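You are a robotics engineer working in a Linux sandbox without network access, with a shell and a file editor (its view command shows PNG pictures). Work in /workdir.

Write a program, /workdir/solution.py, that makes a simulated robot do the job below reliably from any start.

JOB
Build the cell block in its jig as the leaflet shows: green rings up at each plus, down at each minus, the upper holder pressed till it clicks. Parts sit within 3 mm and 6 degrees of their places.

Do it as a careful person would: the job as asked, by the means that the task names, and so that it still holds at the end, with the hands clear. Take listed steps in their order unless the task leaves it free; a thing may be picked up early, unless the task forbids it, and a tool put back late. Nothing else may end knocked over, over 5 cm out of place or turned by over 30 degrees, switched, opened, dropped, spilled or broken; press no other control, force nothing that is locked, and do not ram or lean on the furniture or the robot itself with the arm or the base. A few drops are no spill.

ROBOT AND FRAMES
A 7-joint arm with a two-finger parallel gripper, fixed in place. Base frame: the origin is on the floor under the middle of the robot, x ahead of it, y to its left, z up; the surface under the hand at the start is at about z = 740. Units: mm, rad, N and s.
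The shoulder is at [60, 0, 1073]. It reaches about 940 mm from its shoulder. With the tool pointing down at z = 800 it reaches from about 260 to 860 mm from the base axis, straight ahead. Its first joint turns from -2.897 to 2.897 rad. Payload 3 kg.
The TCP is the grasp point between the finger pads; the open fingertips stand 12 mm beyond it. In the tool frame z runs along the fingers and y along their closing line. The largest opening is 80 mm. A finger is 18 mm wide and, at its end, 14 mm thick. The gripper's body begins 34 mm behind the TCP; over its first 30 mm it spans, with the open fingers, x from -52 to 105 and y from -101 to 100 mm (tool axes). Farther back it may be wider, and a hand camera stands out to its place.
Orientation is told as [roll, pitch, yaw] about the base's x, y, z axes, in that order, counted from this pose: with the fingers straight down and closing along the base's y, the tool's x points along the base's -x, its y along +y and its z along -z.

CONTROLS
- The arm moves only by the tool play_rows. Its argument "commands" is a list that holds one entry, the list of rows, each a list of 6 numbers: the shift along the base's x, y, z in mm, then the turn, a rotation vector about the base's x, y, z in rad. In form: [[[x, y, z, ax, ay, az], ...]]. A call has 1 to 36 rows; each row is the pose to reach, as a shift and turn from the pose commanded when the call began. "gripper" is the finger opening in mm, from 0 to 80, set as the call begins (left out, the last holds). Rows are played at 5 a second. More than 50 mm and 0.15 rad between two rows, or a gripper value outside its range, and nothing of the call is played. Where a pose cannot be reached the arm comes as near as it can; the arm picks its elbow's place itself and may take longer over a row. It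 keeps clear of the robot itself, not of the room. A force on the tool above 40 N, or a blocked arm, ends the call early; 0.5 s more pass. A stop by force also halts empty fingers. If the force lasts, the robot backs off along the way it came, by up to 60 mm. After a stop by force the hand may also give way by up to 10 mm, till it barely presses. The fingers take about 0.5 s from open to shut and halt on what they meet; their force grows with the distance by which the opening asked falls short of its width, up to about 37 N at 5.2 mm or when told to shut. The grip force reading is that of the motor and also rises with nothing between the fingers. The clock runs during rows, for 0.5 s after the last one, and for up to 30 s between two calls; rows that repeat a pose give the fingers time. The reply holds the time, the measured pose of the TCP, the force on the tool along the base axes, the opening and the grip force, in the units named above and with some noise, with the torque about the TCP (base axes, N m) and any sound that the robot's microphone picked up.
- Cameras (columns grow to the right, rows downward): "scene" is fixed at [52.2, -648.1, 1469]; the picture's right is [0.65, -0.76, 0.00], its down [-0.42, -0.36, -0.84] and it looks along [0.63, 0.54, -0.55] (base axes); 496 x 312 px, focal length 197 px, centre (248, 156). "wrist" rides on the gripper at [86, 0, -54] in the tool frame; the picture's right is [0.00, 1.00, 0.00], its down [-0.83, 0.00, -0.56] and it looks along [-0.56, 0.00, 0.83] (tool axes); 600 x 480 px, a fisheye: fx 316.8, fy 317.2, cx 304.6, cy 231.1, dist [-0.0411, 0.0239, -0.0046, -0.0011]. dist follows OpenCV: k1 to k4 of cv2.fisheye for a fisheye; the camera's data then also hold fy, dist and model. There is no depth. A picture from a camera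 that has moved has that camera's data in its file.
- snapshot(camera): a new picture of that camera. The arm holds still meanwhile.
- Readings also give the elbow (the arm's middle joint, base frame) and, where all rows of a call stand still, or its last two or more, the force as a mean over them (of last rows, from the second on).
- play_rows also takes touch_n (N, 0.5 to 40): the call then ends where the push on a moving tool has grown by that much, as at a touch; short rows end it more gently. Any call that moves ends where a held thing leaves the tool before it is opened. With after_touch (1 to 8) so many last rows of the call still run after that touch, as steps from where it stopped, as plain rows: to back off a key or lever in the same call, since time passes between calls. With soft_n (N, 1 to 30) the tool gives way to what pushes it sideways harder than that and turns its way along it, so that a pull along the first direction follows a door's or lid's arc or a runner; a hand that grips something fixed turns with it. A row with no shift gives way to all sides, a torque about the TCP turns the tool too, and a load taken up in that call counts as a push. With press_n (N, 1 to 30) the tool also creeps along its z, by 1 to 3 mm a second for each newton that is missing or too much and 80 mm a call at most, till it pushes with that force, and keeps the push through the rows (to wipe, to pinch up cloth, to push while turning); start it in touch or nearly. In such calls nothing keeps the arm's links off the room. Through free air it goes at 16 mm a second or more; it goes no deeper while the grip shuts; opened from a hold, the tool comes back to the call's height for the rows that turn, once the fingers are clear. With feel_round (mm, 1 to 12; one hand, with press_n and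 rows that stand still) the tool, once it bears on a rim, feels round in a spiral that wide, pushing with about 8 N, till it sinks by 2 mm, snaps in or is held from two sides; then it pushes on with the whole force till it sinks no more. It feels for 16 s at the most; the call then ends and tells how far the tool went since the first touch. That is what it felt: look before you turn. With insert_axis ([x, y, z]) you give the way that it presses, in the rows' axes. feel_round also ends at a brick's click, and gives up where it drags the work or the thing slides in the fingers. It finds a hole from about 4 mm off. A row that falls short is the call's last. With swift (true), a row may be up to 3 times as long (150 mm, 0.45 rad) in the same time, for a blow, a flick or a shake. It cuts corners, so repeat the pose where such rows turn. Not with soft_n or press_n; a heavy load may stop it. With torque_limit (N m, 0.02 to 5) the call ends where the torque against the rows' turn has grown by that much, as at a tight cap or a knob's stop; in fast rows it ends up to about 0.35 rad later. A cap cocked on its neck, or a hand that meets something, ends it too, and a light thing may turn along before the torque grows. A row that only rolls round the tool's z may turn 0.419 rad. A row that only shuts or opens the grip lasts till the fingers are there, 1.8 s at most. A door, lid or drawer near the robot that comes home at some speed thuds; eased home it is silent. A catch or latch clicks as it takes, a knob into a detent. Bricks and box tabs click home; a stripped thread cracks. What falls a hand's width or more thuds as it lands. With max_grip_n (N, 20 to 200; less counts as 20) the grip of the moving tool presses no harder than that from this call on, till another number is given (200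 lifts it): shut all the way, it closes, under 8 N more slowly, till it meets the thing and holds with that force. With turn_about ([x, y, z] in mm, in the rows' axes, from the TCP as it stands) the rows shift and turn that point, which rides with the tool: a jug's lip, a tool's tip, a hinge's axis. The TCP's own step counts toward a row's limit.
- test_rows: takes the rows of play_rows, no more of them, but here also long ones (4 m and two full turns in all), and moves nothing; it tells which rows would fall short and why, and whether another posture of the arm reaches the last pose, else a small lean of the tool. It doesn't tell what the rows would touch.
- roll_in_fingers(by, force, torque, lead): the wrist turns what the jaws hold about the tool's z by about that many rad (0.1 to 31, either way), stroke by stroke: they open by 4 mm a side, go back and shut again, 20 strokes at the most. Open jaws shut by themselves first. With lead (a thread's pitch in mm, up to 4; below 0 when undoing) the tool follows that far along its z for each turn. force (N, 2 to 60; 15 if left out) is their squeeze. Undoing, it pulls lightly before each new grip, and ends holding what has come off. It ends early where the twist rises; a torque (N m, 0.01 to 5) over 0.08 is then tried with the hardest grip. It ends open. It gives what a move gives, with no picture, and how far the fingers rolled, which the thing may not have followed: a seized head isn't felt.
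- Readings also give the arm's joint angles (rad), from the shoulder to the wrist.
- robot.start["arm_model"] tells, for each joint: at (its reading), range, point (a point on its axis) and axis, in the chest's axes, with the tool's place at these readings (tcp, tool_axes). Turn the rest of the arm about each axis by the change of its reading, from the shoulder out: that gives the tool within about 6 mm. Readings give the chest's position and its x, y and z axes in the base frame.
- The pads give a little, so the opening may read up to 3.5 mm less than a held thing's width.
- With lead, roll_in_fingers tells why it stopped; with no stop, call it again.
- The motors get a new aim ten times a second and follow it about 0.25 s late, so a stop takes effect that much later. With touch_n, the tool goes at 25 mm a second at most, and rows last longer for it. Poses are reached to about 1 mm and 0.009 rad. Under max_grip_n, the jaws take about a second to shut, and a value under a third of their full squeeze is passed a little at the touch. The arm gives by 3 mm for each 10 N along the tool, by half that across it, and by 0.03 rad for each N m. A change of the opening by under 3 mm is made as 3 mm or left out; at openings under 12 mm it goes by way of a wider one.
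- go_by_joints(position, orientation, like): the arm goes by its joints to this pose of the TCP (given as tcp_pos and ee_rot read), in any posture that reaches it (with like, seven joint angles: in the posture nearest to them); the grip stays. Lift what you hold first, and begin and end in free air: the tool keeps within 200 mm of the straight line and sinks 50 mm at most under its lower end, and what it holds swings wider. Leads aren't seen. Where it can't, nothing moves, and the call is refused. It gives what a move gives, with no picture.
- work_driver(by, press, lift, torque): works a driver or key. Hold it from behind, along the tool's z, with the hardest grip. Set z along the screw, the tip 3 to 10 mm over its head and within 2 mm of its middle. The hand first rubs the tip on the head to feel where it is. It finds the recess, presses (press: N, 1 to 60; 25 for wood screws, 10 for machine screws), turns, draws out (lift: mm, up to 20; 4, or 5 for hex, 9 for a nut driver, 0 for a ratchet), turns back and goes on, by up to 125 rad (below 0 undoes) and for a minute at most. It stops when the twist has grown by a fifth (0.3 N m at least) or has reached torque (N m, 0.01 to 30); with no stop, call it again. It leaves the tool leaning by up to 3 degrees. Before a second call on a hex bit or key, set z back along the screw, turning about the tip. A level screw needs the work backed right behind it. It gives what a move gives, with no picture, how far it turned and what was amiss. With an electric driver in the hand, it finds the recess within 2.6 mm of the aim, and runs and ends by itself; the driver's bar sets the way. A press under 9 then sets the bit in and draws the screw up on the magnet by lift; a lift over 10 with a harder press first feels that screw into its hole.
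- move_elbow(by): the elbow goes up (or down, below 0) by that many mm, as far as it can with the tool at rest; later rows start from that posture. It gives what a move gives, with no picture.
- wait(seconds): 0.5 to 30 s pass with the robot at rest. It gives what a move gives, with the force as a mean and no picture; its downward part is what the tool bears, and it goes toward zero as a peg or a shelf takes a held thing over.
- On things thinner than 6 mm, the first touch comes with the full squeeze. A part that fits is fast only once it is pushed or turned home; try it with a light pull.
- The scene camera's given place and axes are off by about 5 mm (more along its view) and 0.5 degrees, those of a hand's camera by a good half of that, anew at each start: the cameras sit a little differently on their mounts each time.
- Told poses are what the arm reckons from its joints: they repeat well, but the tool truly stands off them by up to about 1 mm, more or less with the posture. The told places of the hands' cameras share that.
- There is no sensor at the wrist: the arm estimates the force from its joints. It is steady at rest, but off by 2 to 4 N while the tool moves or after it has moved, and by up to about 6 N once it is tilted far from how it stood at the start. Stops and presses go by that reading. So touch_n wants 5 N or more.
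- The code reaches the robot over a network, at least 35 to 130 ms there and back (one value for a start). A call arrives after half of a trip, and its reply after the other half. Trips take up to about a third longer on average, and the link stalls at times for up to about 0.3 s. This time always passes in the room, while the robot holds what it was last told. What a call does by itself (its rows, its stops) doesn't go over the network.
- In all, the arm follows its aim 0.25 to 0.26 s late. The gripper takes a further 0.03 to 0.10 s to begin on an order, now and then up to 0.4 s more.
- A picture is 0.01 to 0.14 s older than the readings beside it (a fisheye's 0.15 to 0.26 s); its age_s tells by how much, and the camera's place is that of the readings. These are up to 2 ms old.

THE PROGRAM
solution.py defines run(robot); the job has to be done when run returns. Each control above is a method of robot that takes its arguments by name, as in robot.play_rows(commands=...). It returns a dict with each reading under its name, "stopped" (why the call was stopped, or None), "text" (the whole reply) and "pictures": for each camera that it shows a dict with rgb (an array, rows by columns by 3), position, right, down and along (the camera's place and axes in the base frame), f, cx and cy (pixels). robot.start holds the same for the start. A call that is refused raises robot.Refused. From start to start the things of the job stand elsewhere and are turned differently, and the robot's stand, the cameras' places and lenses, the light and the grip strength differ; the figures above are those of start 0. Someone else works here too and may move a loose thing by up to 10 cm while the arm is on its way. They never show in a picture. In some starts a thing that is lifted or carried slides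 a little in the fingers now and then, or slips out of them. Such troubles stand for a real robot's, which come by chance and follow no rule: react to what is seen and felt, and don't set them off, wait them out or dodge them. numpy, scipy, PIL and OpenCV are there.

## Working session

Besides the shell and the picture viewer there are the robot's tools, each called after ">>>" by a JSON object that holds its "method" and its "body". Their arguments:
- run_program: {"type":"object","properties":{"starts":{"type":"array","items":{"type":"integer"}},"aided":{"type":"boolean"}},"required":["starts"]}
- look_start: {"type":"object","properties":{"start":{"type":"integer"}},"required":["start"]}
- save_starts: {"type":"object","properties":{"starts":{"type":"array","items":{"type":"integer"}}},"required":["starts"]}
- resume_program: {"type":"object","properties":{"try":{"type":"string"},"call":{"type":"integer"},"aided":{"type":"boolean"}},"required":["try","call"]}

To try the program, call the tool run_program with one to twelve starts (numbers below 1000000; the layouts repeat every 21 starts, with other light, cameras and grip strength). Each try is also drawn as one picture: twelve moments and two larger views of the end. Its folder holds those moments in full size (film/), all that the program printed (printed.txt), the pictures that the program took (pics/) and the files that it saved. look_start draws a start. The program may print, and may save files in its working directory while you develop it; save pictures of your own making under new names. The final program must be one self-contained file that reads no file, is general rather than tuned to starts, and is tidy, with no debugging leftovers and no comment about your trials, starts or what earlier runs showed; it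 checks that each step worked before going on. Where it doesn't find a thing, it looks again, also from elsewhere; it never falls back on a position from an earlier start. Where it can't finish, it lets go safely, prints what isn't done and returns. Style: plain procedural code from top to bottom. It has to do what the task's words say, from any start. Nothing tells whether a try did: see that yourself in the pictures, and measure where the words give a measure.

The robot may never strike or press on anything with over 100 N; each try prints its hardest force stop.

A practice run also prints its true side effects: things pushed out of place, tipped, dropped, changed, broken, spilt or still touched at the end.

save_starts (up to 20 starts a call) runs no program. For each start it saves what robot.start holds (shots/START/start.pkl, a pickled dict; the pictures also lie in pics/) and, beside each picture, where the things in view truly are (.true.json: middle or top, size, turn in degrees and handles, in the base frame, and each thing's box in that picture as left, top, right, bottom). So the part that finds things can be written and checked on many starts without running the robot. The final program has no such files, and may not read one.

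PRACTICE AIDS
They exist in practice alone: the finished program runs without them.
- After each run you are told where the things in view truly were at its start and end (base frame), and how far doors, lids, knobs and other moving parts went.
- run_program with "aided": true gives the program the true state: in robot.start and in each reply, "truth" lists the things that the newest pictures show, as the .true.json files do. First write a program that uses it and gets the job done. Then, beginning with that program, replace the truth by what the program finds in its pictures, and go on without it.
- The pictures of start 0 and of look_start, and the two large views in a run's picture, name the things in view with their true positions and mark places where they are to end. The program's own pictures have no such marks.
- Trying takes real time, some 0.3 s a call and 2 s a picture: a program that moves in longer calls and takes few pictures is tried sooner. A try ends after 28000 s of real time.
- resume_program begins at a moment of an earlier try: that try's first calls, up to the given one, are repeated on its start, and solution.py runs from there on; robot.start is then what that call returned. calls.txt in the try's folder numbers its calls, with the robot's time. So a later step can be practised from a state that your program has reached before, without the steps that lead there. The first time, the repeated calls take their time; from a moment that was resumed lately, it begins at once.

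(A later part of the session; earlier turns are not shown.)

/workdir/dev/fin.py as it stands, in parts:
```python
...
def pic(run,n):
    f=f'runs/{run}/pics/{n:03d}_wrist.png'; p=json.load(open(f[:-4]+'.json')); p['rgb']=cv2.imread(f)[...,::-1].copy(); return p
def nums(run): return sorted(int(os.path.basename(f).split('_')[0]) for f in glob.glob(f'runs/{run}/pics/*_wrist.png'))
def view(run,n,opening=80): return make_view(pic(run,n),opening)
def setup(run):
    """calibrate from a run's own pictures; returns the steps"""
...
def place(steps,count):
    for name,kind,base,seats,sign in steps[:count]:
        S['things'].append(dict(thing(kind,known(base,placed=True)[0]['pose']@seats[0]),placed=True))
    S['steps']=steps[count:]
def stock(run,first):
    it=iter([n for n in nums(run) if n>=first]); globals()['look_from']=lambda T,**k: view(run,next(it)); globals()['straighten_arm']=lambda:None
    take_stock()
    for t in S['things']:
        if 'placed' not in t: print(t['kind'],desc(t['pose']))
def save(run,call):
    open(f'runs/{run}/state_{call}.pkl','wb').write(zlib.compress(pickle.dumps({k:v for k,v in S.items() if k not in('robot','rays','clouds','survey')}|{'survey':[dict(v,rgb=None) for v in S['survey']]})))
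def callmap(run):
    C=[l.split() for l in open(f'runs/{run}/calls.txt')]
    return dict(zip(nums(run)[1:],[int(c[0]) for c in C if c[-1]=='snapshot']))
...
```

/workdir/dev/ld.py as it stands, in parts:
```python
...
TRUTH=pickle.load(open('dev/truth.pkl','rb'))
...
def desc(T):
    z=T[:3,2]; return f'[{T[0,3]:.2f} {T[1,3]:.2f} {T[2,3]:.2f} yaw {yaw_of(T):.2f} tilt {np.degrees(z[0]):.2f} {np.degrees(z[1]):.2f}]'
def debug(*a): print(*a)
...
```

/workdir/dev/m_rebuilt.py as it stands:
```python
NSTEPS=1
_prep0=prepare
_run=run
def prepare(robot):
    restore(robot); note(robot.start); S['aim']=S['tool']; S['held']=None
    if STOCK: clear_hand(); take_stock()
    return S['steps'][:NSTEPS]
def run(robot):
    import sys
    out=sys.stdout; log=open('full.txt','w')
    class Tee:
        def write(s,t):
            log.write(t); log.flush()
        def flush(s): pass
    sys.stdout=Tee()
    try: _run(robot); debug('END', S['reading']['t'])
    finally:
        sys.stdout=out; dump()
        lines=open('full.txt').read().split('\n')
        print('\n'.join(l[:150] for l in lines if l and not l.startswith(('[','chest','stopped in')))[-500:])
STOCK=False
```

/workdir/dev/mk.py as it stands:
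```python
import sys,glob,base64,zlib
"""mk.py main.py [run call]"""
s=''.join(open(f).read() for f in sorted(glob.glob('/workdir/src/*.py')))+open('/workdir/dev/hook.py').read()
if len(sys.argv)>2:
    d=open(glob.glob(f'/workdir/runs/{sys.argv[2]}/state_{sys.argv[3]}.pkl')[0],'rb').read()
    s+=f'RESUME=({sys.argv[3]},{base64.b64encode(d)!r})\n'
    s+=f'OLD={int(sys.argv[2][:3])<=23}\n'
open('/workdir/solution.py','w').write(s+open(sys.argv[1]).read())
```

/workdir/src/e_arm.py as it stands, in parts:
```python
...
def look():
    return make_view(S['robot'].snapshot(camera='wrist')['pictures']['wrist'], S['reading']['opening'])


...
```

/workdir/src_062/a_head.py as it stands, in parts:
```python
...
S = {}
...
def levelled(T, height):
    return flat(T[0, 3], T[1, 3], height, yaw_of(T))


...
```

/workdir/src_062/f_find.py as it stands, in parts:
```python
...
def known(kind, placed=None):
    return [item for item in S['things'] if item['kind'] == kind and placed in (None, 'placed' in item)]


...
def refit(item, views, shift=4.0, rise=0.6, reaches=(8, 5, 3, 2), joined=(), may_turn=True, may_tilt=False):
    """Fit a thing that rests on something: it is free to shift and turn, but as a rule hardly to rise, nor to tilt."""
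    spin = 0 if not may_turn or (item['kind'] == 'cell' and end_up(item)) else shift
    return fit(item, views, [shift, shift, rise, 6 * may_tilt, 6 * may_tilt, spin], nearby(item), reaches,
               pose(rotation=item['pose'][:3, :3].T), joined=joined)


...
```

```bash
cd /workdir && python - <<'EOF'
exec(open('dev/fin.py').read())
run='063_start118'
m=callmap(run)
for n in nums(run):
    p=pic(run,n)['position']
    if 380<n<520: print(n,m.get(n),[round(x) for x in p],end='; ')
print()
print(TRUTH[0] if isinstance(TRUTH,list) else list(TRUTH.items())[0][1][:1])
EOF
```

```text
386 343 [623, 14, 937]; 388 345 [647, -163, 967]; 390 347 [584, -179, 917]; 397 353 [624, -34, 963]; 406 362 [624, -34, 963]; 418 373 [623, -34, 937]; 420 375 [490, 475, 960]; 422 377 [618, 440, 961]; 424 379 [606, 563, 963]; 426 381 [668, 546, 914]; 432 387 [598, 15, 963]; 443 397 [596, 14, 889]; 447 401 [597, 15, 938]; 449 403 [598, 28, 976]; 452 406 [704, -55, 902]; 454 408 [713, 23, 881]; 463 416 [598, 41, 945]; 474 427 [596, 41, 967]; 488 441 [597, 15, 930]; 490 443 [598, 28, 976]; 493 445 [568, -254, 904]; 495 447 [545, -193, 855]; 506 458 [598, 64, 925]; 515 467 [599, 68, 930]; 
[{'name': 'black lower holder', 'centre': [749.0, 282.0, 776.0], 'size': [166.0, 60.0, 73.0], 'yaw': 16.0, 'tilt': 0, 'foot_top_z': [740.0, 813.0], 'box': [257, 305, 313, 390]}]
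```

```bash
cd /workdir && python - <<'EOF' | tail -8
exec(open('dev/fin.py').read())
run='063_start118'
steps=setup(run); print(S['mount error']); 
N=nums(run); first=[n for n in N[6:] if pic(run,n)['position'][2]>1060][0]
stock(run,first)
S['things']=[t for t in S['things'] if t['kind'] not in ('cell','board','upper holder','lower holder')]
place(steps,15)
u=known('upper holder')[0]; u['pose']=levelled(refit(u,[view(run,490)],rise=2.0)[0],u['pose'][2,3]); print(desc(u['pose']),desc(S['jig']['pose']))
save(run,441)
EOF
(cat dev/m_rebuilt.py; cat <<'EOF'
NSTEPS=3
_lower=lower
def lower(item,goal,slack):
    ok=_lower(item,goal,slack)
    look(); T=S['tool']@item['grip']; u=known('upper holder')[0]['pose']
    tr=[(t['name'][:6],t['centre'],t['yaw'],t['tilt']) for t in S['truth'] if ('plate' in t['name'] or 'upper' in t['name']) and t['centre'][2]>800]
    debug('TRUE',ok,'believed plate',desc(T),'holder',u[:2,3],tr)
    return ok
EOF
) > dev/m_true.py; python dev/mk.py dev/m_true.py 063_start118 441
```

```text
lower holder [753.54 192.20 738.76 yaw 137.24 tilt 0.00 0.00]
plate [813.41 22.30 740.43 yaw 107.43 tilt 0.00 0.00]
plate [575.32 -273.35 739.49 yaw 110.43 tilt 0.00 0.00]
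plate [477.35 -87.46 740.64 yaw 105.96 tilt 0.00 0.00]
board [583.07 567.98 746.33 yaw 164.53 tilt 0.00 0.00]
stand [583.07 567.98 738.83 yaw 164.53 tilt 0.00 0.00]
cell [656.50 473.95 749.91 yaw 46.84 tilt -42.08 38.89]
[597.84 100.54 812.72 yaw -90.03 tilt 0.00 -0.00] [595.99 99.90 748.32 yaw -90.02 tilt 0.00 0.05]
```

>>> {"method": "resume_program", "body": {"try": "063_start118", "call": 441, "aided": true}}

```text
start 118: the program ran to its end; ended at 1098 s after 156 calls; force stops 0; side effects: none; picture: runs/066_start118/film.png
truly, at the start (base frame, mm): black lower holder middle [753.0, 192.0, 776.0], turned 137.0 degrees; green sensing board middle [582.0, 568.0, 781.0], turned -15.0 degrees; banded cell middle [833.0, -191.0, 775.0], turned 150.0 degrees; banded cell middle [669.0, -203.0, 781.0], turned -24.0 degrees; banded cell middle [717.0, -247.0, 781.0], turned 117.0 degrees; banded cell middle [671.0, -249.0, 781.0], turned 70.0 degrees; banded cell middle [763.0, -141.0, 775.0], turned -11.0 degrees; banded cell middle [637.0, 318.0, 775.0], turned 84.0 degrees; banded cell middle [667.0, -157.0, 781.0], turned -118.0 degrees; banded cell middle [738.0, 332.0, 781.0], turned -170.0 degrees; banded cell middle [811.0, 392.0, 775.0], turned 56.0 degrees; banded cell middle [655.0, 474.0, 750.0], turned 47.0 degrees; banded cell middle [694.0, 380.0, 781.0], turned 49.0 degrees; banded cell middle [742.0, 424.0, 781.0], turned 2.0 degrees; tabbed nickel plate middle [813.0, 22.0, 750.0], turned -73.0 degrees; tabbed nickel plate middle [575.0, -274.0, 750.0], turned 110.0 degrees
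truly, at the end (base frame, mm): black lower holder middle [596.0, 100.0, 786.0], turned 90.0 degrees; banded cell middle [578.0, 113.0, 788.0], turned -54.0 degrees; banded cell middle [578.0, 137.0, 788.0], turned -141.0 degrees; banded cell middle [578.0, 88.0, 788.0], turned 172.0 degrees; banded cell middle [578.0, 162.0, 788.0], turned 56.0 degrees; banded cell middle [578.0, 39.0, 788.0], turned -10.0 degrees; banded cell middle [578.0, 64.0, 788.0], turned -70.0 degrees; banded cell middle [614.0, 39.0, 788.0], turned 75.0 degrees; tabbed nickel plate middle [596.0, 150.0, 835.0], turned -90.0 degrees; tabbed nickel plate middle [597.0, 101.0, 835.0], turned -90.0 degrees; tabbed nickel plate middle [597.0, 52.0, 835.0], turned 90.0 degrees; blue upper holder middle [597.0, 100.0, 821.0], turned 90.0 degrees; yellow cell caddy middle [692.0, -202.0, 752.0], turned -87.0 degrees; leaflet middle [977.0, 38.0, 873.0], turned -85.0 degrees; yellow cell caddy middle [717.0, 379.0, 752.0], turned -92.0 degrees
The cell block is built.
```

```bash
cd /workdir && ls && ls dev | head -80 && wc -l src/*.py && grep -n TRUE runs/066_start118/full.txt | head -60
```

```text
dev
pics
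runs
shots
solution.py
src
src_023
src_026
src_031
src_037
src_045
src_050
src_059
src_062
start0
a.png
at.py
b.png
bundle.py
cal.pkl
cases.pkl
col.py
drop.py
e1.py
e2.py
e3.py
e4.py
e5.py
e6.py
ed.py
err0.pkl
ex1.py
ex2.py
ex3.py
felt.py
felt2.py
few.py
fin.py
final.py
final_063.py
fit.py
fn.sh
hook.py
jig.pkl
jigs.pkl
ld.py
lib.py
m0.png
m1.png
m_36.py
m_at.py
m_b2.py
m_board.py
m_dr.py
m_drop.py
m_few.py
m_forget.py
m_jig.py
m_low.py
m_one.py
m_press.py
m_rake.py
m_reach.py
m_rebuilt.py
m_rest.py
m_true.py
m_up.py
main.py
mk.py
mont.py
mv.py
o0.txt
o1.txt
o2.txt
one.py
pick.py
plan.py
reach.py
sheet.py
show.py
slides.py
t1.py
t10.py
t100.py
t101.py
t102.py
t103.py
t104.py
t105.py
t106.py
t107.py
t108.py
t109.py
t11.py
t110.py
  100 src/a_head.py
   91 src/b_pics.py
   78 src/c_models.py
  207 src/d_fit.py
  186 src/e_arm.py
  298 src/f_find.py
  216 src/g_plan.py
  416 src/h_hand.py
  255 src/i_job.py
 1847 total
13:[461 p4] TRUE False believed plate [597.18 150.88 826.79 yaw 89.56 tilt 0.12 -0.10] holder [598.39 101.79] [('tabbed', [596.0, 151.0, 838.0], -90.0, 0)]
18:[468 p6] TRUE False believed plate [598.09 150.89 827.17 yaw 90.21 tilt -0.33 0.01] holder [598.06 101.8 ] [('tabbed', [597.0, 151.0, 838.0], -90.0, 0)]
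23:[474 p8] TRUE True believed plate [597.00 149.76 823.58 yaw 89.82 tilt 0.06 0.02] holder [598.18 101.58] [('tabbed', [596.0, 150.0, 835.0], -90.0, 0)]
37:[499 p14] TRUE True believed plate [597.40 99.99 825.35 yaw -90.28 tilt 0.15 -0.23] holder [598.08 100.72] [('tabbed', [596.0, 150.0, 835.0], -90.0, 0), ('tabbed', [597.0, 101.0, 835.0], -90.0, 0)]
51:[524 p20] TRUE False believed plate [596.94 51.56 829.22 yaw 89.79 tilt 0.23 0.11] holder [597.98 100.58] [('tabbed', [596.0, 150.0, 835.0], -90.0, 0), ('tabbed', [597.0, 101.0, 835.0], -90.0, 0)]
56:[531 p22] TRUE False believed plate [597.23 51.60 829.33 yaw 89.93 tilt 0.10 0.15] holder [598.16 100.85] [('tabbed', [596.0, 150.0, 835.0], -90.0, 0), ('tabbed', [597.0, 101.0, 835.0], -90.0, 0)]
61:[541 p24] TRUE False believed plate [597.15 51.43 829.42 yaw 89.89 tilt -0.01 -0.01] holder [598.02 100.66] [('tabbed', [596.0, 150.0, 835.0], -90.0, 0), ('tabbed', [597.0, 101.0, 835.0], -90.0, 0)]
66:[551 p26] TRUE False believed plate [598.31 51.69 829.11 yaw 90.16 tilt 0.07 -0.49] holder [598.23 100.94] [('tabbed', [596.0, 150.0, 835.0], -90.0, 0), ('tabbed', [597.0, 101.0, 835.0], -90.0, 0)]
71:[560 p28] TRUE False believed plate [596.96 52.48 829.01 yaw 89.97 tilt 0.00 -0.26] holder [597.89 100.81] [('tabbed', [596.0, 150.0, 835.0], -90.0, 0), ('tabbed', [597.0, 101.0, 835.0], -90.0, 0)]
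76:[570 p30] TRUE False believed plate [598.18 51.18 829.11 yaw 90.01 tilt -0.12 -0.37] holder [598.16 100.89] [('tabbed', [596.0, 150.0, 835.0], -90.0, 0), ('tabbed', [597.0, 101.0, 835.0], -90.0, 0)]
81:[580 p32] TRUE False believed plate [596.49 51.73 829.02 yaw 90.28 tilt -0.03 -0.16] holder [598.13 100.87] [('tabbed', [596.0, 150.0, 835.0], -90.0, 0), ('tabbed', [597.0, 101.0, 835.0], -90.0, 0)]
86:[590 p34] TRUE True believed plate [597.63 50.51 825.41 yaw 89.87 tilt -0.10 -0.43] holder [597.92 100.84] [('tabbed', [596.0, 150.0, 835.0], -90.0, 0), ('tabbed', [597.0, 101.0, 835.0], -90.0, 0)]
```

```bash
cd /workdir && cat src/a_head.py src/e_arm.py
```

```text
"""Build a 2 x 6 cell block in its jig, guided by the hand camera.

Lengths are in mm. A pose is a 4 x 4 matrix in the base frame.
"""
from itertools import product

import cv2
import numpy as np
from scipy.ndimage import gaussian_filter1d, maximum_filter, uniform_filter1d
from scipy.spatial import cKDTree
from scipy.spatial.transform import Rotation

TABLE = 740.0
SHOULDER = np.array([60.0, 0.0, 1073.0])
FINGERS_DOWN = np.diag([-1.0, 1.0, -1.0])

# What the program knows: the robot, its last reading, the pose last commanded,
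# the correction of the camera's mount, and the things on the bench.
S = {}


class Trouble(Exception):
    """A step did not work."""


# ---------------------------------------------------------------- poses

def pose(position=(0, 0, 0), rotation=np.eye(3)):
    T = np.eye(4)
    T[:3, :3], T[:3, 3] = rotation, position
    return T


def turn(axis, degrees):
    return Rotation.from_euler(axis, degrees, degrees=True).as_matrix()


def flat(x, y, z, yaw=0.0):
    return pose((x, y, z), turn('z', yaw))


def nudge(step):
    """The pose of a shift (mm) and a rotation vector (degrees)."""
    return pose(step[:3], Rotation.from_rotvec(np.radians(step[3:])).as_matrix())


def as_step(T):
    return np.r_[T[:3, 3], np.degrees(Rotation.from_matrix(T[:3, :3]).as_rotvec())]


def inv(T):
    return np.linalg.inv(T)


def move(T, points):
    return np.asarray(points, float) @ T[:3, :3].T + T[:3, 3]


def raised(T, height):
    return pose((0, 0, height)) @ T


def backed(T, distance):
    """The tool pose T, drawn back along its fingers."""
    return T @ pose((0, 0, -distance))


def turned(T, rotation, point):
    """T, turned about a point."""
    return pose(point, rotation) @ pose(-point) @ T


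def levelled(T, height):
    return flat(T[0, 3], T[1, 3], height, yaw_of(T))


def yaw_of(T):
    return np.degrees(np.arctan2(T[1, 0], T[0, 0]))


def wrap(degrees, period=360):
    return (degrees + period / 2) % period - period / 2


def bearing(point):
    return np.degrees(np.arctan2(point[1] - SHOULDER[1], point[0] - SHOULDER[0]))


def radius(point):
    return np.hypot(point[0] - SHOULDER[0], point[1] - SHOULDER[1])


def polar(distance, azimuth, z):
    a = np.radians(azimuth)
    return np.array([SHOULDER[0] + distance * np.cos(a), SHOULDER[1] + distance * np.sin(a), z])


def unit(v):
    return v / (np.linalg.norm(v, axis=-1, keepdims=True) + 1e-12)


# ---------------------------------------------------------------- the arm

# The least heights of the hand, and of what it holds, on their way across the bench.
CRUISE, CLEAR = 920.0, 850.0


def tool_pose(position, yaw, lean=(0, 0)):
    """Fingers down, turned by yaw, then leant by a level rotation vector (degrees)."""
    return pose(position, nudge([0, 0, 0, *lean, 0])[:3, :3] @ turn('z', yaw) @ FINGERS_DOWN)


def angles_of(T):
    """The yaw and lean of a tool pose; the yaw is counted the way the wrist can turn."""
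    axis = np.cross((0, 0, -1), T[:3, 2])
    lean = unit(axis)[:2] * np.degrees(np.arctan2(np.linalg.norm(axis), -T[2, 2]))
    yaw = yaw_of(nudge([0, 0, 0, *-lean, 0])[:3, :3] @ T[:3, :3] @ FINGERS_DOWN)
    middle = bearing(T[:3, 3]) + 45
    return np.r_[middle + wrap(yaw - middle), lean]


def reach_left(T):
    """How far the arm is from its limits, roughly in mm: stretched, folded, or with its wrist about to flip over."""
    z = T[:3, 2]
    flange = T[:3, 3] - 207 * z - SHOULDER
    wrist = flange - 88 * unit(flange - (flange @ z) * z)
    length, out = np.linalg.norm(wrist), unit(wrist * (1, 1, 0))
    forearm = np.arcsin(wrist[2] / length) - np.arccos(min(1, (length ** 2 + 47600) / (786 * length))) - 0.21
    bend = np.sin(forearm) * (z @ out) - np.cos(forearm) * z[2] + abs(out[0] * z[1] - out[1] * z[0]) / 2
    least_bend = np.interp(length, (610, 680), (0.25, 0.08))
    return min(719 - length, np.linalg.norm(flange[:2]) - 220, max(300 * (bend - least_bend), 1000 * (-z[2] - 0.96)))


def note(reply):
    S['reading'] = reply
    S['heard'] |= set(str(reply.get('heard')).replace(',', ' ').split())
    S['tool'] = pose(reply['tcp_pos'], Rotation.from_euler('xyz', reply['ee_rot']).as_matrix() @ FINGERS_DOWN)


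def leg(a, b, pace):
    """Poses along a straight way from a to b, with a soft start and end; pace is in mm per row."""
    qa, qb = np.r_[a[:3, 3], angles_of(a)], np.r_[b[:3, 3], angles_of(b)]
    change = qb - qa
    count = int(max(np.linalg.norm(change[:3]) / pace, (abs(change[3]) + np.linalg.norm(change[4:])) / 6) + 1)
    t = np.arange(1, count + 1) / count
    t = t - 0.35 * np.sin(2 * np.pi * t) / (2 * np.pi)
    return [tool_pose(q[:3], q[3], q[4:]) for q in qa + t[:, None] * change]


def follow(path, **options):
    """Play these tool poses; returns why the arm stopped early, if it did."""
    while path:
        rows = []
        for T in path[:36]:
            rotation = Rotation.from_matrix(T[:3, :3] @ S['aim'][:3, :3].T).as_rotvec()
            if np.linalg.norm(rotation) > 2.8:
                break
            rows.append([float(x) for x in np.r_[T[:3, 3] - S['aim'][:3, 3], rotation]])
        note(S['robot'].play_rows(commands=[rows], **options))
        S['aim'], path = path[len(rows) - 1], path[len(rows):]
        stopped = S['reading']['stopped'] or ('out of reach' if 'out of reach' in S['reading']['text'] else None)
        if stopped:
            S['aim'] = S['tool']
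            if 'left the tool' in stopped and S['held'] is not None:
                item, S['held'] = S['held'], None
                raise Trouble(f"the {item['kind']} slipped out of the fingers")
            return stopped
    return None


def through(*targets, pace=34):
    """The path by way of these poses, with a rest at its end."""
    path = [S['aim']]
    for T in targets:
        path += leg(path[-1], T, pace)
    return path[1:] + [path[-1]] * 2


def must(stopped):
    if stopped:
        raise Trouble(f'the arm stopped: {stopped}')


def glide(*targets, pace=34, **options):
    """Go through free air by way of these poses."""
    must(follow(through(*targets, pace=pace), **options))


def aloft(T):
    """The pose above T, drawn in from the back of the bench, where the hand can turn and cruise."""
    p = T[:3, 3]
    return pose(polar(min(radius(p), 680), bearing(p), max(p[2], CRUISE)), T[:3, :3])


def above(T):
    return raised(T, max(0, CRUISE - T[2, 3]))


def route(T):
    """The path up, across and down to T. It runs higher if a held thing would dip as the hand turns."""
    here, item = S['aim'], S['held']
    if np.linalg.norm(as_step(inv(here) @ T)[3:]) < 25 and min(here[2, 3], T[2, 3]) >= CRUISE:
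        return through(T)
    ends = [aloft(here), aloft(T)]
    if item is not None:
        lowest = min(move(U @ item['grip'], cloud(item['kind']))[:, 2].min() for U in leg(*ends, 34))
        ends = [raised(U, max(0, CLEAR - lowest)) for U in ends]
    return through(above(here), *ends, above(T), T)


def unwind():
    """Take up the arm's plainest posture, high over the front of the bench."""
    azimuth = bearing(S['aim'][:3, 3])
    follow(route(tool_pose(polar(460, azimuth, 1020), azimuth)))
    for distance, height, aside in product((460, 540), (1020, 1120), (0, -5, 5)):
        T = tool_pose(polar(distance, azimuth + aside, height), azimuth + aside)
        yaw = float(np.radians(azimuth + aside))
        try:
            note(S['robot'].go_by_joints(position=T[:3, 3].tolist(), orientation=[0, 0, yaw],
                                         like=[yaw, -0.3, 0, 2.55, 0, 0.9, 0]))
        except S['robot'].Refused:
            continue
        S['aim'] = S['tool'] if S['reading']['stopped'] else T
        debug('straight', S['reading']['joint angles'], (S['tool'] - T)[:3, 3])
        return


def straighten_arm():
    """Over many moves the elbow wanders round to the side, or the wrist flips over; bring them back in line."""
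    joints = S['reading']['joint angles']
    if abs(joints[2]) > 0.5 or abs(joints[4]) > 2:
        unwind()


def travel(T, **options):
    """Go to T; if a joint comes to its end on the way, start over from the plainest posture."""
    stopped = follow(route(T), **options)
    if stopped == 'out of reach':
        unwind()
        stopped = follow(route(T), **options)
    must(stopped)


def settle(T, slack=0.25):
    """Correct the arm's small errors until the measured pose is T."""
    for _ in range(4):
        error = as_step(inv(S['tool']) @ T)
        if np.linalg.norm(error[:2]) < slack and abs(error[2]) < 2 * slack and abs(error[3:]).max() < slack:
            break
        glide(S['aim'] @ nudge(0.7 * error))
    S['aim'] = T


def fingers(opening, **options):
    """Set the fingers, and return the opening at which they come to rest."""
    follow([S['aim']] * 4, gripper=float(opening), **options)
    return S['reading']['opening']


def look():
    return make_view(S['robot'].snapshot(camera='wrist')['pictures']['wrist'], S['reading']['opening'])


def look_from(T, **options):
    travel(T, **options)
    return look()


def facing(target, yaw, distance, slant=0.0, lean=(0, 0)):
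    """The tool pose whose camera is `distance` from the target, which it sees `slant` off the fingers' line."""
    T = tool_pose((0, 0, 0), yaw, lean)
    sight = np.array([-np.sin(np.radians(slant)), 0, np.cos(np.radians(slant))])
    return pose(target - T[:3, :3] @ (S['mount'][:3, 3] + distance * sight), T[:3, :3])


def within_reach(T):
    """T, shifted toward the robot or away from it as little as the arm needs."""
    p = T[:3, 3]
    shifted = [pose(polar(radius(p) + s, bearing(p), p[2]), T[:3, :3]) for s in sorted(range(-300, 301, 10), key=abs)]
    return max(shifted, key=lambda U: min(reach_left(U), 8))


def look_round(point):
    """Close views of a point from three sides."""
    return [look_from(within_reach(above(facing(point, bearing(point) + yaw, 220, 20))), gripper=80.0)
            for yaw in (-40, 20, 80)]
```

```bash
cd /workdir && cat src/h_hand.py
```

```text
# ---------------------------------------------------------------- picking and placing

# For each kind, heights over its seat: where it hovers for a last look, and where it may first touch.
HOVER = {'lower holder': 30, 'cell': 85, 'board': 90, 'upper holder': 35, 'plate': 30}
ENTRY = {'lower holder': 8, 'cell': 13.5, 'board': 70.5, 'upper holder': 10, 'plate': 3}


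def locate(item, views):
    """Measure a thing where it is expected."""
    T, share = refit_loose(item, views)
    debug('locate', item['kind'], T[:3, 3] - item['pose'][:3, 3], round(share, 2))
    if share < 0.4:
        raise Trouble(f"the {item['kind']} is not where it was")
    item['pose'] = T


def locate_from_above(item, views):
    """Edge-on the board looks like the mat, so from above it can only be followed by its stand."""
    if item['kind'] != 'board' or not end_up(item):
        locate(item, views)
    elif in_its_stand(item):
        offset = inv(S['stand']['pose']) @ item['pose']
        locate(S['stand'], views)
        item['pose'] = S['stand']['pose'] @ offset


def ring_shows(cell, views):
    """Whether the upper end of a standing cell has the green ring."""
    circle = [(x, y, 35 * end_up(cell)) for x, y in disc(7.5)['outline']]
    return colour_share(views, move(cell['pose'], circle), RING) > 0.4


def pick(item, hold):
    """Take two last looks at a thing, come at it along the fingers and grip it."""
    T = tool_on(item, hold)
    S['tried'].append(T)
    yaw, *lean = angles_of(T)
    over, ready, points = within_reach(facing(T[:3, 3], yaw, 150, 8, lean)), backed(T, 45), obstacles(T[:3, 3])
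    while over[2, 3] < CRUISE and any(clearance(U, hold['opening'], points) < 10
                                      for U in leg(over, raised(ready, over[2, 3] - ready[2, 3]), 15) + [over]):
        over = raised(over, 15)
    views = [look_from(over, gripper=float(hold['opening']))]
    locate_from_above(item, views)
    ready = backed(tool_on(item, hold), 45)
    glide(raised(ready, max(0, over[2, 3] - ready[2, 3])), ready, pace=20)
    views.append(look())
    locate_from_above(item, views[1:])
    locate_from_above(item, views)
    if item['kind'] == 'cell' and end_up(item) == (-1 if ring_shows(item, views) else 1):
        raise Trouble('the cell stands the other way up')
    T = tool_on(item, hold)
    glide(backed(T, 25), touch_n=12)
    settle(backed(T, 25), 0.4)
    if item['kind'] == 'board' and not end_up(item):
        push_down(backed(T, -4), 6)
        S['aim'] = S['tool']
    else:
        glide(T, pace=5, touch_n=12)
    close_on(item, hold)


def close_on(item, hold):
    """Shut the fingers. They centre and square the thing, so only errors along their faces remain."""
    error = as_step(inv(tool_on(item, hold)) @ S['tool'])
    grip = inv(nudge(error * (1, 0, 1, 0, 1, 0))) @ hold['grip']
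    width = fingers(0, max_grip_n=hold.get('force', 200))
    debug('pick', item['kind'], error, 'width', width, S['reading']['gripper_force'])
    if not max(0.2, hold['width'] - 4) < width < hold['widest']:
        raise Trouble(f"the fingers missed the {item['kind']}")
    S['held'] = item
    item.update(hold=hold, grip=grip, pose=S['tool'] @ grip)


def lift():
    glide(raised(S['aim'], 25), pace=8)


def over_the_block(item, view):
    """The board's lit edge is as pale as the mat; over the jig, though, any green will do for it."""
    if item['kind'] != 'board':
        return view
    return dict(view, label=np.where(view['label'] == MAT, PCB, view['label']))


def board_overhang(board, view, height):
    """How much farther toward the camera than expected the held board's green runs, at this height on it."""
    grip, x = board['grip'], np.arange(40, 105, 0.25)
    lines = [[(np.sign(grip[0, 0]) * u, v, height) for u in x] for v in np.arange(-4.5, 4.6, 0.5)]
    pixels = project(move(inv(camera_of(view)) @ view['tool'] @ grip, lines)).astype(np.float32)
    r, g, b = cv2.split(cv2.remap(view['rgb'], pixels, None, cv2.INTER_LINEAR))
    green = ((g - np.maximum(r, b)) / (g + 20)).max(0) > 0.12
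    return x[np.cumsum(green - 0.7).argmax()] - 76.9


def measure_board(board, view):
    """Edge-on, the held board shows just how it stands sideways and where it ends; tells whether it hangs true."""
    grip = board['grip']
    board['pose'] = view['tool'] @ grip
    T, _ = fit(board, [over_the_block(board, view)], [0, 1, 0, 0.25, 0, 0.25], nearby(board), (5, 3, 2), inv(grip))
    board['grip'] = inv(view['tool']) @ T
    overhang = board_overhang(board, view, 0)
    debug('board', as_step(board['grip'] @ inv(grip)), 'overhang', overhang)
    board['grip'] = pose((np.clip(overhang, -8, 8), 0, 0)) @ board['grip']
    return abs(overhang) < 2.5


def measure_grip(item, view):
    """Find how the held thing sits in the fingers: as it was gripped, unless it has clearly slid or swung."""
    item['pose'] = view['tool'] @ item['grip']
    pivot, others, view = inv(item['grip']), nearby(item), over_the_block(item, view)
    trials = [(0, 0, [0.2, 1, 0, 0.6, 0.2, 0.6], 0.0), (0, 0, [0.4, 1, 2, 0.6, 5, 0.6], 0.06)]
    trials += [(slide, swing, [0.4, 1, 3, 0.6, 5, 0.6], 0.12)
               for slide, swing in [(4 * k, 0) for k in range(5)] + [(0, a) for a in (-16, -8, 8, 16)]]
    fits = []
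    for slide, swing, spread, penalty in trials:
        start = raised(view['tool'] @ pose(rotation=turn('y', swing)) @ item['grip'], -slide)
        reaches = (10, 6, 3, 2) if penalty else (5, 3, 2)
        T, share = fit(thing(item['kind'], start), [view], spread, others, reaches, pivot)
        fits.append((share - penalty, T))
    share, T = max(fits, key=lambda result: result[0])
    debug('grip', as_step(inv(view['tool']) @ T @ pivot), [round(float(f[0]), 2) for f in fits])
    if share < 0.3:
        raise Trouble(f"the {item['kind']} is not in the fingers as it should be")
    item['pose'], item['grip'] = T, inv(view['tool']) @ T


def measure_base(base, view):
    """Where the view shows the thing that is built on. Its place is noted; its height is known and stays."""
    cells = known('cell', placed=True) if base['kind'] == 'lower holder' else []
    # The upper holder hides all but one end of the block and the jig, which does not tell how they are turned.
    hidden = S['held'] is not None and S['held']['kind'] == 'upper holder'
    T, share = refit(base, [view], 1.0, 0.5, (6, 4, 3, 2), cells + [S['jig']] * hidden, may_turn=not hidden)
    debug('base', as_step(inv(base['pose']) @ T), round(share, 2))
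    if share < 0.3:
        raise Trouble(f"the {base['kind']} is not where it was")
    if not hidden:
        change = levelled(T, base['pose'][2, 3]) @ inv(base['pose'])
        for member in [base] + cells:
            member['pose'] = change @ member['pose']
    return T


def push_down(goal, force, pace=2):
    """Go down toward a pose until the push reaches this force; returns the height that is left."""
    follow(leg(S['aim'], goal, pace) + [goal] * 2, touch_n=force)
    return S['tool'][2, 3] - goal[2, 3]


def thread_board(board, goal):
    """Enter the board between the posts: one corner, that against its post, then the other. Tells whether it is in."""
    grip = board['grip']
    side, seat = np.sign(grip[0, 0]), raised(goal, -board['hold']['drop']) @ grip

    def held_at(shift, height, tilt):
        tipped = turned(np.eye(4), turn('y', side * tilt), np.array([side * 77, 0, 0]))
        return seat @ pose((side * shift, 0, height)) @ tipped @ inv(grip)

    glide(held_at(-2, 73.5, 3), held_at(-2, 65.5, 3), pace=1.5)
    for shift in (1.4, 2.4, 3.4):
        glide(held_at(shift, 65.5, 3), held_at(shift, 65.5, 1.5), held_at(shift, 65, 0), held_at(0, 64, 0), pace=1.5)
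        debug('threaded', shift, as_step(inv(S['aim']) @ S['tool']), S['reading']['contact_force'])
        if S['tool'][2, 3] < S['aim'][2, 3] + 2:
            return True
    return False


def ease_on(goal):
    """Push the upper holder onto the cells, going along wherever its lead-ins steer it; tells whether it is on."""
    for _ in range(4):
        left = push_down(raised(goal, -2), 14) - 2
        debug('down', as_step(inv(goal) @ S['tool']), S['reading']['contact_force'])
        if not 5.5 < left < 8.2:
            break
        goal = pose((S['tool'] - goal)[:3, 3] * (1.2, 1.2, 0)) @ goal
        glide(raised(goal, left + 1.5))
    return left < 7


def lower(item, goal, slack):
    """Lower a held thing into its seat; tells whether it is in, or for a shallow seat within `slack` of that."""
    kind = item['kind']
    if kind == 'upper holder':
        return ease_on(goal)
    if kind == 'board' and not thread_board(item, goal):
        return False
    left = push_down(raised(goal, -1), 9) - 1
    debug('down', as_step(inv(goal) @ S['tool']), S['reading']['contact_force'])
    if kind == 'board':
        overhang = board_overhang(item, look(), 54)
        debug('overhang', overhang)
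        return left < 4 and abs(overhang) < 4
    # Feeling round would swing a cell that is held by its very end, and with a plate it would drag the block.
    if item['hold']['drop'] or kind == 'plate':
        return left < slack
    if left > 4:
        follow([S['aim']] * 4, press_n=9, feel_round=3, insert_axis=[0, 0, -1])
        S['aim'] = S['tool']
        debug('felt', as_step(inv(goal) @ S['tool']), [l for l in S['reading']['text'].split('\n') if 'touch' in l])
    return S['tool'][2, 3] < goal[2, 3] + 4


def let_go():
    """Open the fingers a little and draw them off."""
    item, S['held'] = S['held'], None
    fingers(max(item.pop('hold')['width'] + 6, 12))
    lift()


def hover_over(item, base, seats):
    """Carry the held thing over the one of its seats (poses on the thing `base`) that suits the hand best."""
    _, seat = best_seat(item['hold'], [base['pose'] @ seat for seat in seats], obstacles(base['pose'][:3, 3], item))
    travel(raised(seat, HOVER[item['kind']]) @ inv(item['grip']))
    return inv(base['pose']) @ seat


def insert(item, base, seats):
    """Line the held thing up with its seat by sight, and lower it in; where it catches, try a little to the side."""
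    kind, seat = item['kind'], hover_over(item, base, seats)
    for k, aside in enumerate(((0, 0), (0, 0), (0, -0.9), (0, 0.9), (-0.9, 0), (0.9, 0),
                               (-0.8, -0.8), (0.8, 0.8), (-0.8, 0.8), (0.8, -0.8))):
        view = look()
        if kind != 'board':
            measure_grip(item, view)
        elif not measure_board(item, view):
            regrip_board(item)
            seat = hover_over(item, base, seats)
            continue
        under = measure_base(base, view)
        if kind in ('upper holder', 'plate'):
            # The play of the layers adds up, so the upper ones keep toward the middle of the jig.
            under = under @ pose((0, np.clip(move(inv(under), S['jig']['pose'][:3, 3])[1] / 2, -0.8, 0.8), 0))
        T = under @ pose((*aside, 0)) @ seat @ inv(item['grip'])
        glide(raised(T, HOVER[kind]), pace=12)
        if not follow(leg(S['aim'], raised(T, ENTRY[kind] + 3), 5), touch_n=12):
            settle(raised(T, ENTRY[kind] + 3))
            debug('settled', as_step(inv(raised(T, ENTRY[kind] + 3)) @ S['tool']), S['reading']['contact_force'])
            if lower(item, raised(T, item['hold']['drop']), min(1.2 + 0.25 * k, 2.3)):
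                item['pose'] = base['pose'] @ seat
                return
        glide(raised(S['aim'], T[2, 3] + HOVER[kind] - S['aim'][2, 3]), pace=8)
    raise Trouble(f'the {kind} would not go in')


def land(item, seats, force=8):
    """Carry the held thing to one of these poses on the mat, and lower it till it bears."""
    cost, seat = best_seat(dict(item['hold'], drop=0), seats, obstacles(seats[0][:3, 3], item))
    if cost == np.inf:
        raise Trouble(f"there is no way to put the {item['kind']} down")
    travel(raised(seat, 40) @ inv(item['grip']))
    if item['kind'] == 'cell':
        measure_grip(item, look())
    T = seat @ inv(item['grip'])
    glide(raised(T, 40), pace=12, touch_n=12)
    if not follow(leg(S['aim'], raised(T, 15), 5), touch_n=12):
        settle(raised(T, 15), 0.4)
    push_down(raised(T, -force / 4), force, 1.5)
    debug('landed', as_step(inv(T) @ S['tool']), S['reading']['contact_force'])
    if np.linalg.norm((S['tool'] - T)[:3, 3]) > 14:
        raise Trouble(f"the {item['kind']} could not be put down")
    item['pose'] = seat


def across_the_block():
    """The poses in which the board lies flat on the cells and juts out over an end of the block."""
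    block = known('lower holder', placed=True)[0]['pose']
    return [block @ flat(0, 0, 0, yaw) @ flat(37, 0, 75.5, 90) @ pose(rotation=turn('x', 90)) for yaw in (0, 180)]


def take_by_its_faces(board):
    """Lay the board, pinched by its edges, across the block; then scoop it up from the side by its upper edge."""
    land(board, across_the_block())
    let_go()
    glide(raised(S['aim'], 50))
    locate(board, [look()])
    board['pose'] = board['pose'] @ pose(rotation=turn('x', -25))
    hold = min((grasp(thing('board', np.eye(4)), (0, 0, 58), yaw, 0, 1.6) for yaw in (0, 180)),
               key=lambda hold: abs(angles_of(tool_on(board, hold))[0] - 45))
    T = tool_on(board, hold)
    travel(backed(T, 45), gripper=70.0)
    settle(S['aim'], 0.5)
    glide(T, pace=5, touch_n=12)
    for opening in (55, 40, 25, 12):
        fingers(opening)
    close_on(board, hold)
    lift()


def regrip_board(board):
    """Stand the held board on the mat, which squares it, and take it anew: from straight above, by its middle."""
    land(board, on_the_mat(board, 1), 12)
    hold = max(grasps(board), key=lambda hold: tool_on(board, hold)[:3, 1] @ S['aim'][:3, 1])
    fingers(12)
    S['held'] = None
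    glide(tool_on(board, hold), pace=8)
    settle(tool_on(board, hold), 0.4)
    close_on(board, hold)
    lift()


def on_the_mat(item, sign):
    """The poses in which a thing can be left at a free spot; `sign` tells which end is up, or is 0 to lay it down."""
    tilts, roll = [90 - 90 * sign], 0 if sign else uphill(item)
    if item['kind'] == 'cell' and end_up(item) and not sign:
        # A standing cell cannot be laid flat, but from this slant it falls over.
        tilts = [90 - 50 * end_up(item)]
    if item['kind'] == 'lower holder' and not end_up(item):
        # On its side the holder leans on its posts; it rights itself once it is most of the way up.
        tilts = [15, 30] if sign else [111]
    if upturned_plate(item):
        # Likewise a plate that is held by an edge falls on its face.
        tilts, roll = [65], uphill(item)
    rests = [pose(rotation=turn('XZ', [tilt, roll])) for tilt in tilts]
    x, y, z = free_spot(item)
    return [flat(x, y, z - move(rest, cloud(item['kind']))[:, 2].min(), yaw) @ rest
            for rest in rests for yaw in range(0, 360, 15)]


def ready_to_stand(item, sign):
    """The poses in which a lying thing can be laid down so that the hand can then stand it up."""
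    upright, laid = on_the_mat(item, sign), [thing(item['kind'], T) for T in on_the_mat(item, 0)]
    for most in (25, np.inf):
        poses = []
        for copy in laid:
            if choose_grasp(copy, upright, [hold for hold in grasps(copy, True) if hold['cost'] < most], [item]):
                poses.append(copy['pose'])
        if poses:
            return poses
    raise Trouble(f"there is no room to stand the {item['kind']} up")


def rake_in(item):
    """Draw a thing from beyond the fingers' reach with an empty caddy, and put the caddy back."""
    middle = item['pose'][:3, 3]
    shift = polar(min(radius(middle) - 60, 820), bearing(middle), middle[2]) - middle
    caddy, hold, seats = choose_rake(item, shift)
    home = levelled(caddy['pose'], TABLE)
    for cell in cells_in(caddy):
        move_aside(cell, on_the_mat(cell, end_up(cell)))
    debug('rake', item['kind'], desc(item['pose']), desc(tool_on(caddy, hold)), len(seats))
    pick(caddy, hold)
    lift()
    try:
        land(caddy, seats)
        debug('raking', desc(caddy['pose']), desc(S['tool']), look() and S['reading']['contact_force'])
        follow(leg(S['aim'], pose(shift) @ S['aim'], 4))
        debug('raked', desc(S['tool']), look() and S['reading']['contact_force'])
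    finally:
        if S['held'] is caddy:
            lift()
            land(caddy, [home])
            let_go()


def drag_into_the_open(item):
    """The last resort for a thing that cannot be gripped where it lies. The bench has to be surveyed anew after it."""
    T, shift = (None, None) if item['kind'] == 'cell' and end_up(item) else choose_drag(item)
    if T is None and radius(item['pose'][:3, 3]) > 840:
        rake_in(item)
        raise Trouble(f"the {item['kind']} was out of reach and has been raked in")
    if T is None:
        raise Trouble(f"there is no way to get at the {item['kind']}")
    debug('drag', item['kind'], desc(T), shift)
    travel(raised(T, 45), gripper=0.0)
    if upturned_plate(item):
        glide(T, pose(shift) @ T, pace=5, touch_n=12)
    else:
        push_down(raised(T, -6), 6, 5)
        follow(leg(S['aim'], pose(shift) @ S['aim'], 5), press_n=6, insert_axis=[0, 0, -1])
        S['aim'] = S['tool']
    debug('dragged', desc(S['tool']), S['reading']['contact_force'])
    raise Trouble(f"the {item['kind']} could not be gripped and has been dragged into the open")


def parts_in_the_way(item, seats):
    """The loose parts that have to go before the hand can get at a thing."""
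    parts = [part for kind in PARTS if kind != 'board' for part in known(kind, placed=False) if part is not item]
    parts.sort(key=lambda part: np.linalg.norm(part['pose'][:3, 3] - item['pose'][:3, 3]))
    for count in range(6):
        hold = choose_grasp(item, seats, grasps(item, roughly=True), parts[:count])
        if hold is not None:
            return [part for part in parts[:count]
                    if clearance(tool_on(item, hold), hold['opening'], move(part['pose'], cloud(part['kind']))) < 2]
    return []


def move_aside(item, seats):
    hold = choose_grasp(item, seats, grasps(item, roughly=True))
    if hold is None:
        drag_into_the_open(item)
    debug('nearer', item['kind'], item['pose'][:3, 3], angles_of(tool_on(item, hold)), as_step(hold['skew'])[3:], seats[0][:3, 3])
    pick(item, hold)
    lift()
    land(item, seats)
    let_go()


def make_room(item, sign):
    for part in parts_in_the_way(item, on_the_mat(item, sign)):
        move_aside(part, on_the_mat(part, end_up(part)))


def bring_nearer(item, sign):
    """Move a thing that is too far off, hemmed in, lying or upside down to where it can be gripped properly."""
    if end_up(item) == -sign or upturned_plate(item):
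        make_room(item, 0)
        move_aside(item, on_the_mat(item, 0))
        raise Trouble(f"a {item['kind']} was the wrong way up and has been tipped over")
    if end_up(item) == 0 and choose_grasp(item, on_the_mat(item, sign), grasps(item, roughly=True)) is None:
        make_room(item, 0)
        move_aside(item, ready_to_stand(item, sign))
    make_room(item, sign)
    move_aside(item, on_the_mat(item, sign))
    if item['kind'] == 'lower holder':
        item['pose'] = levelled(item['pose'], TABLE)
```

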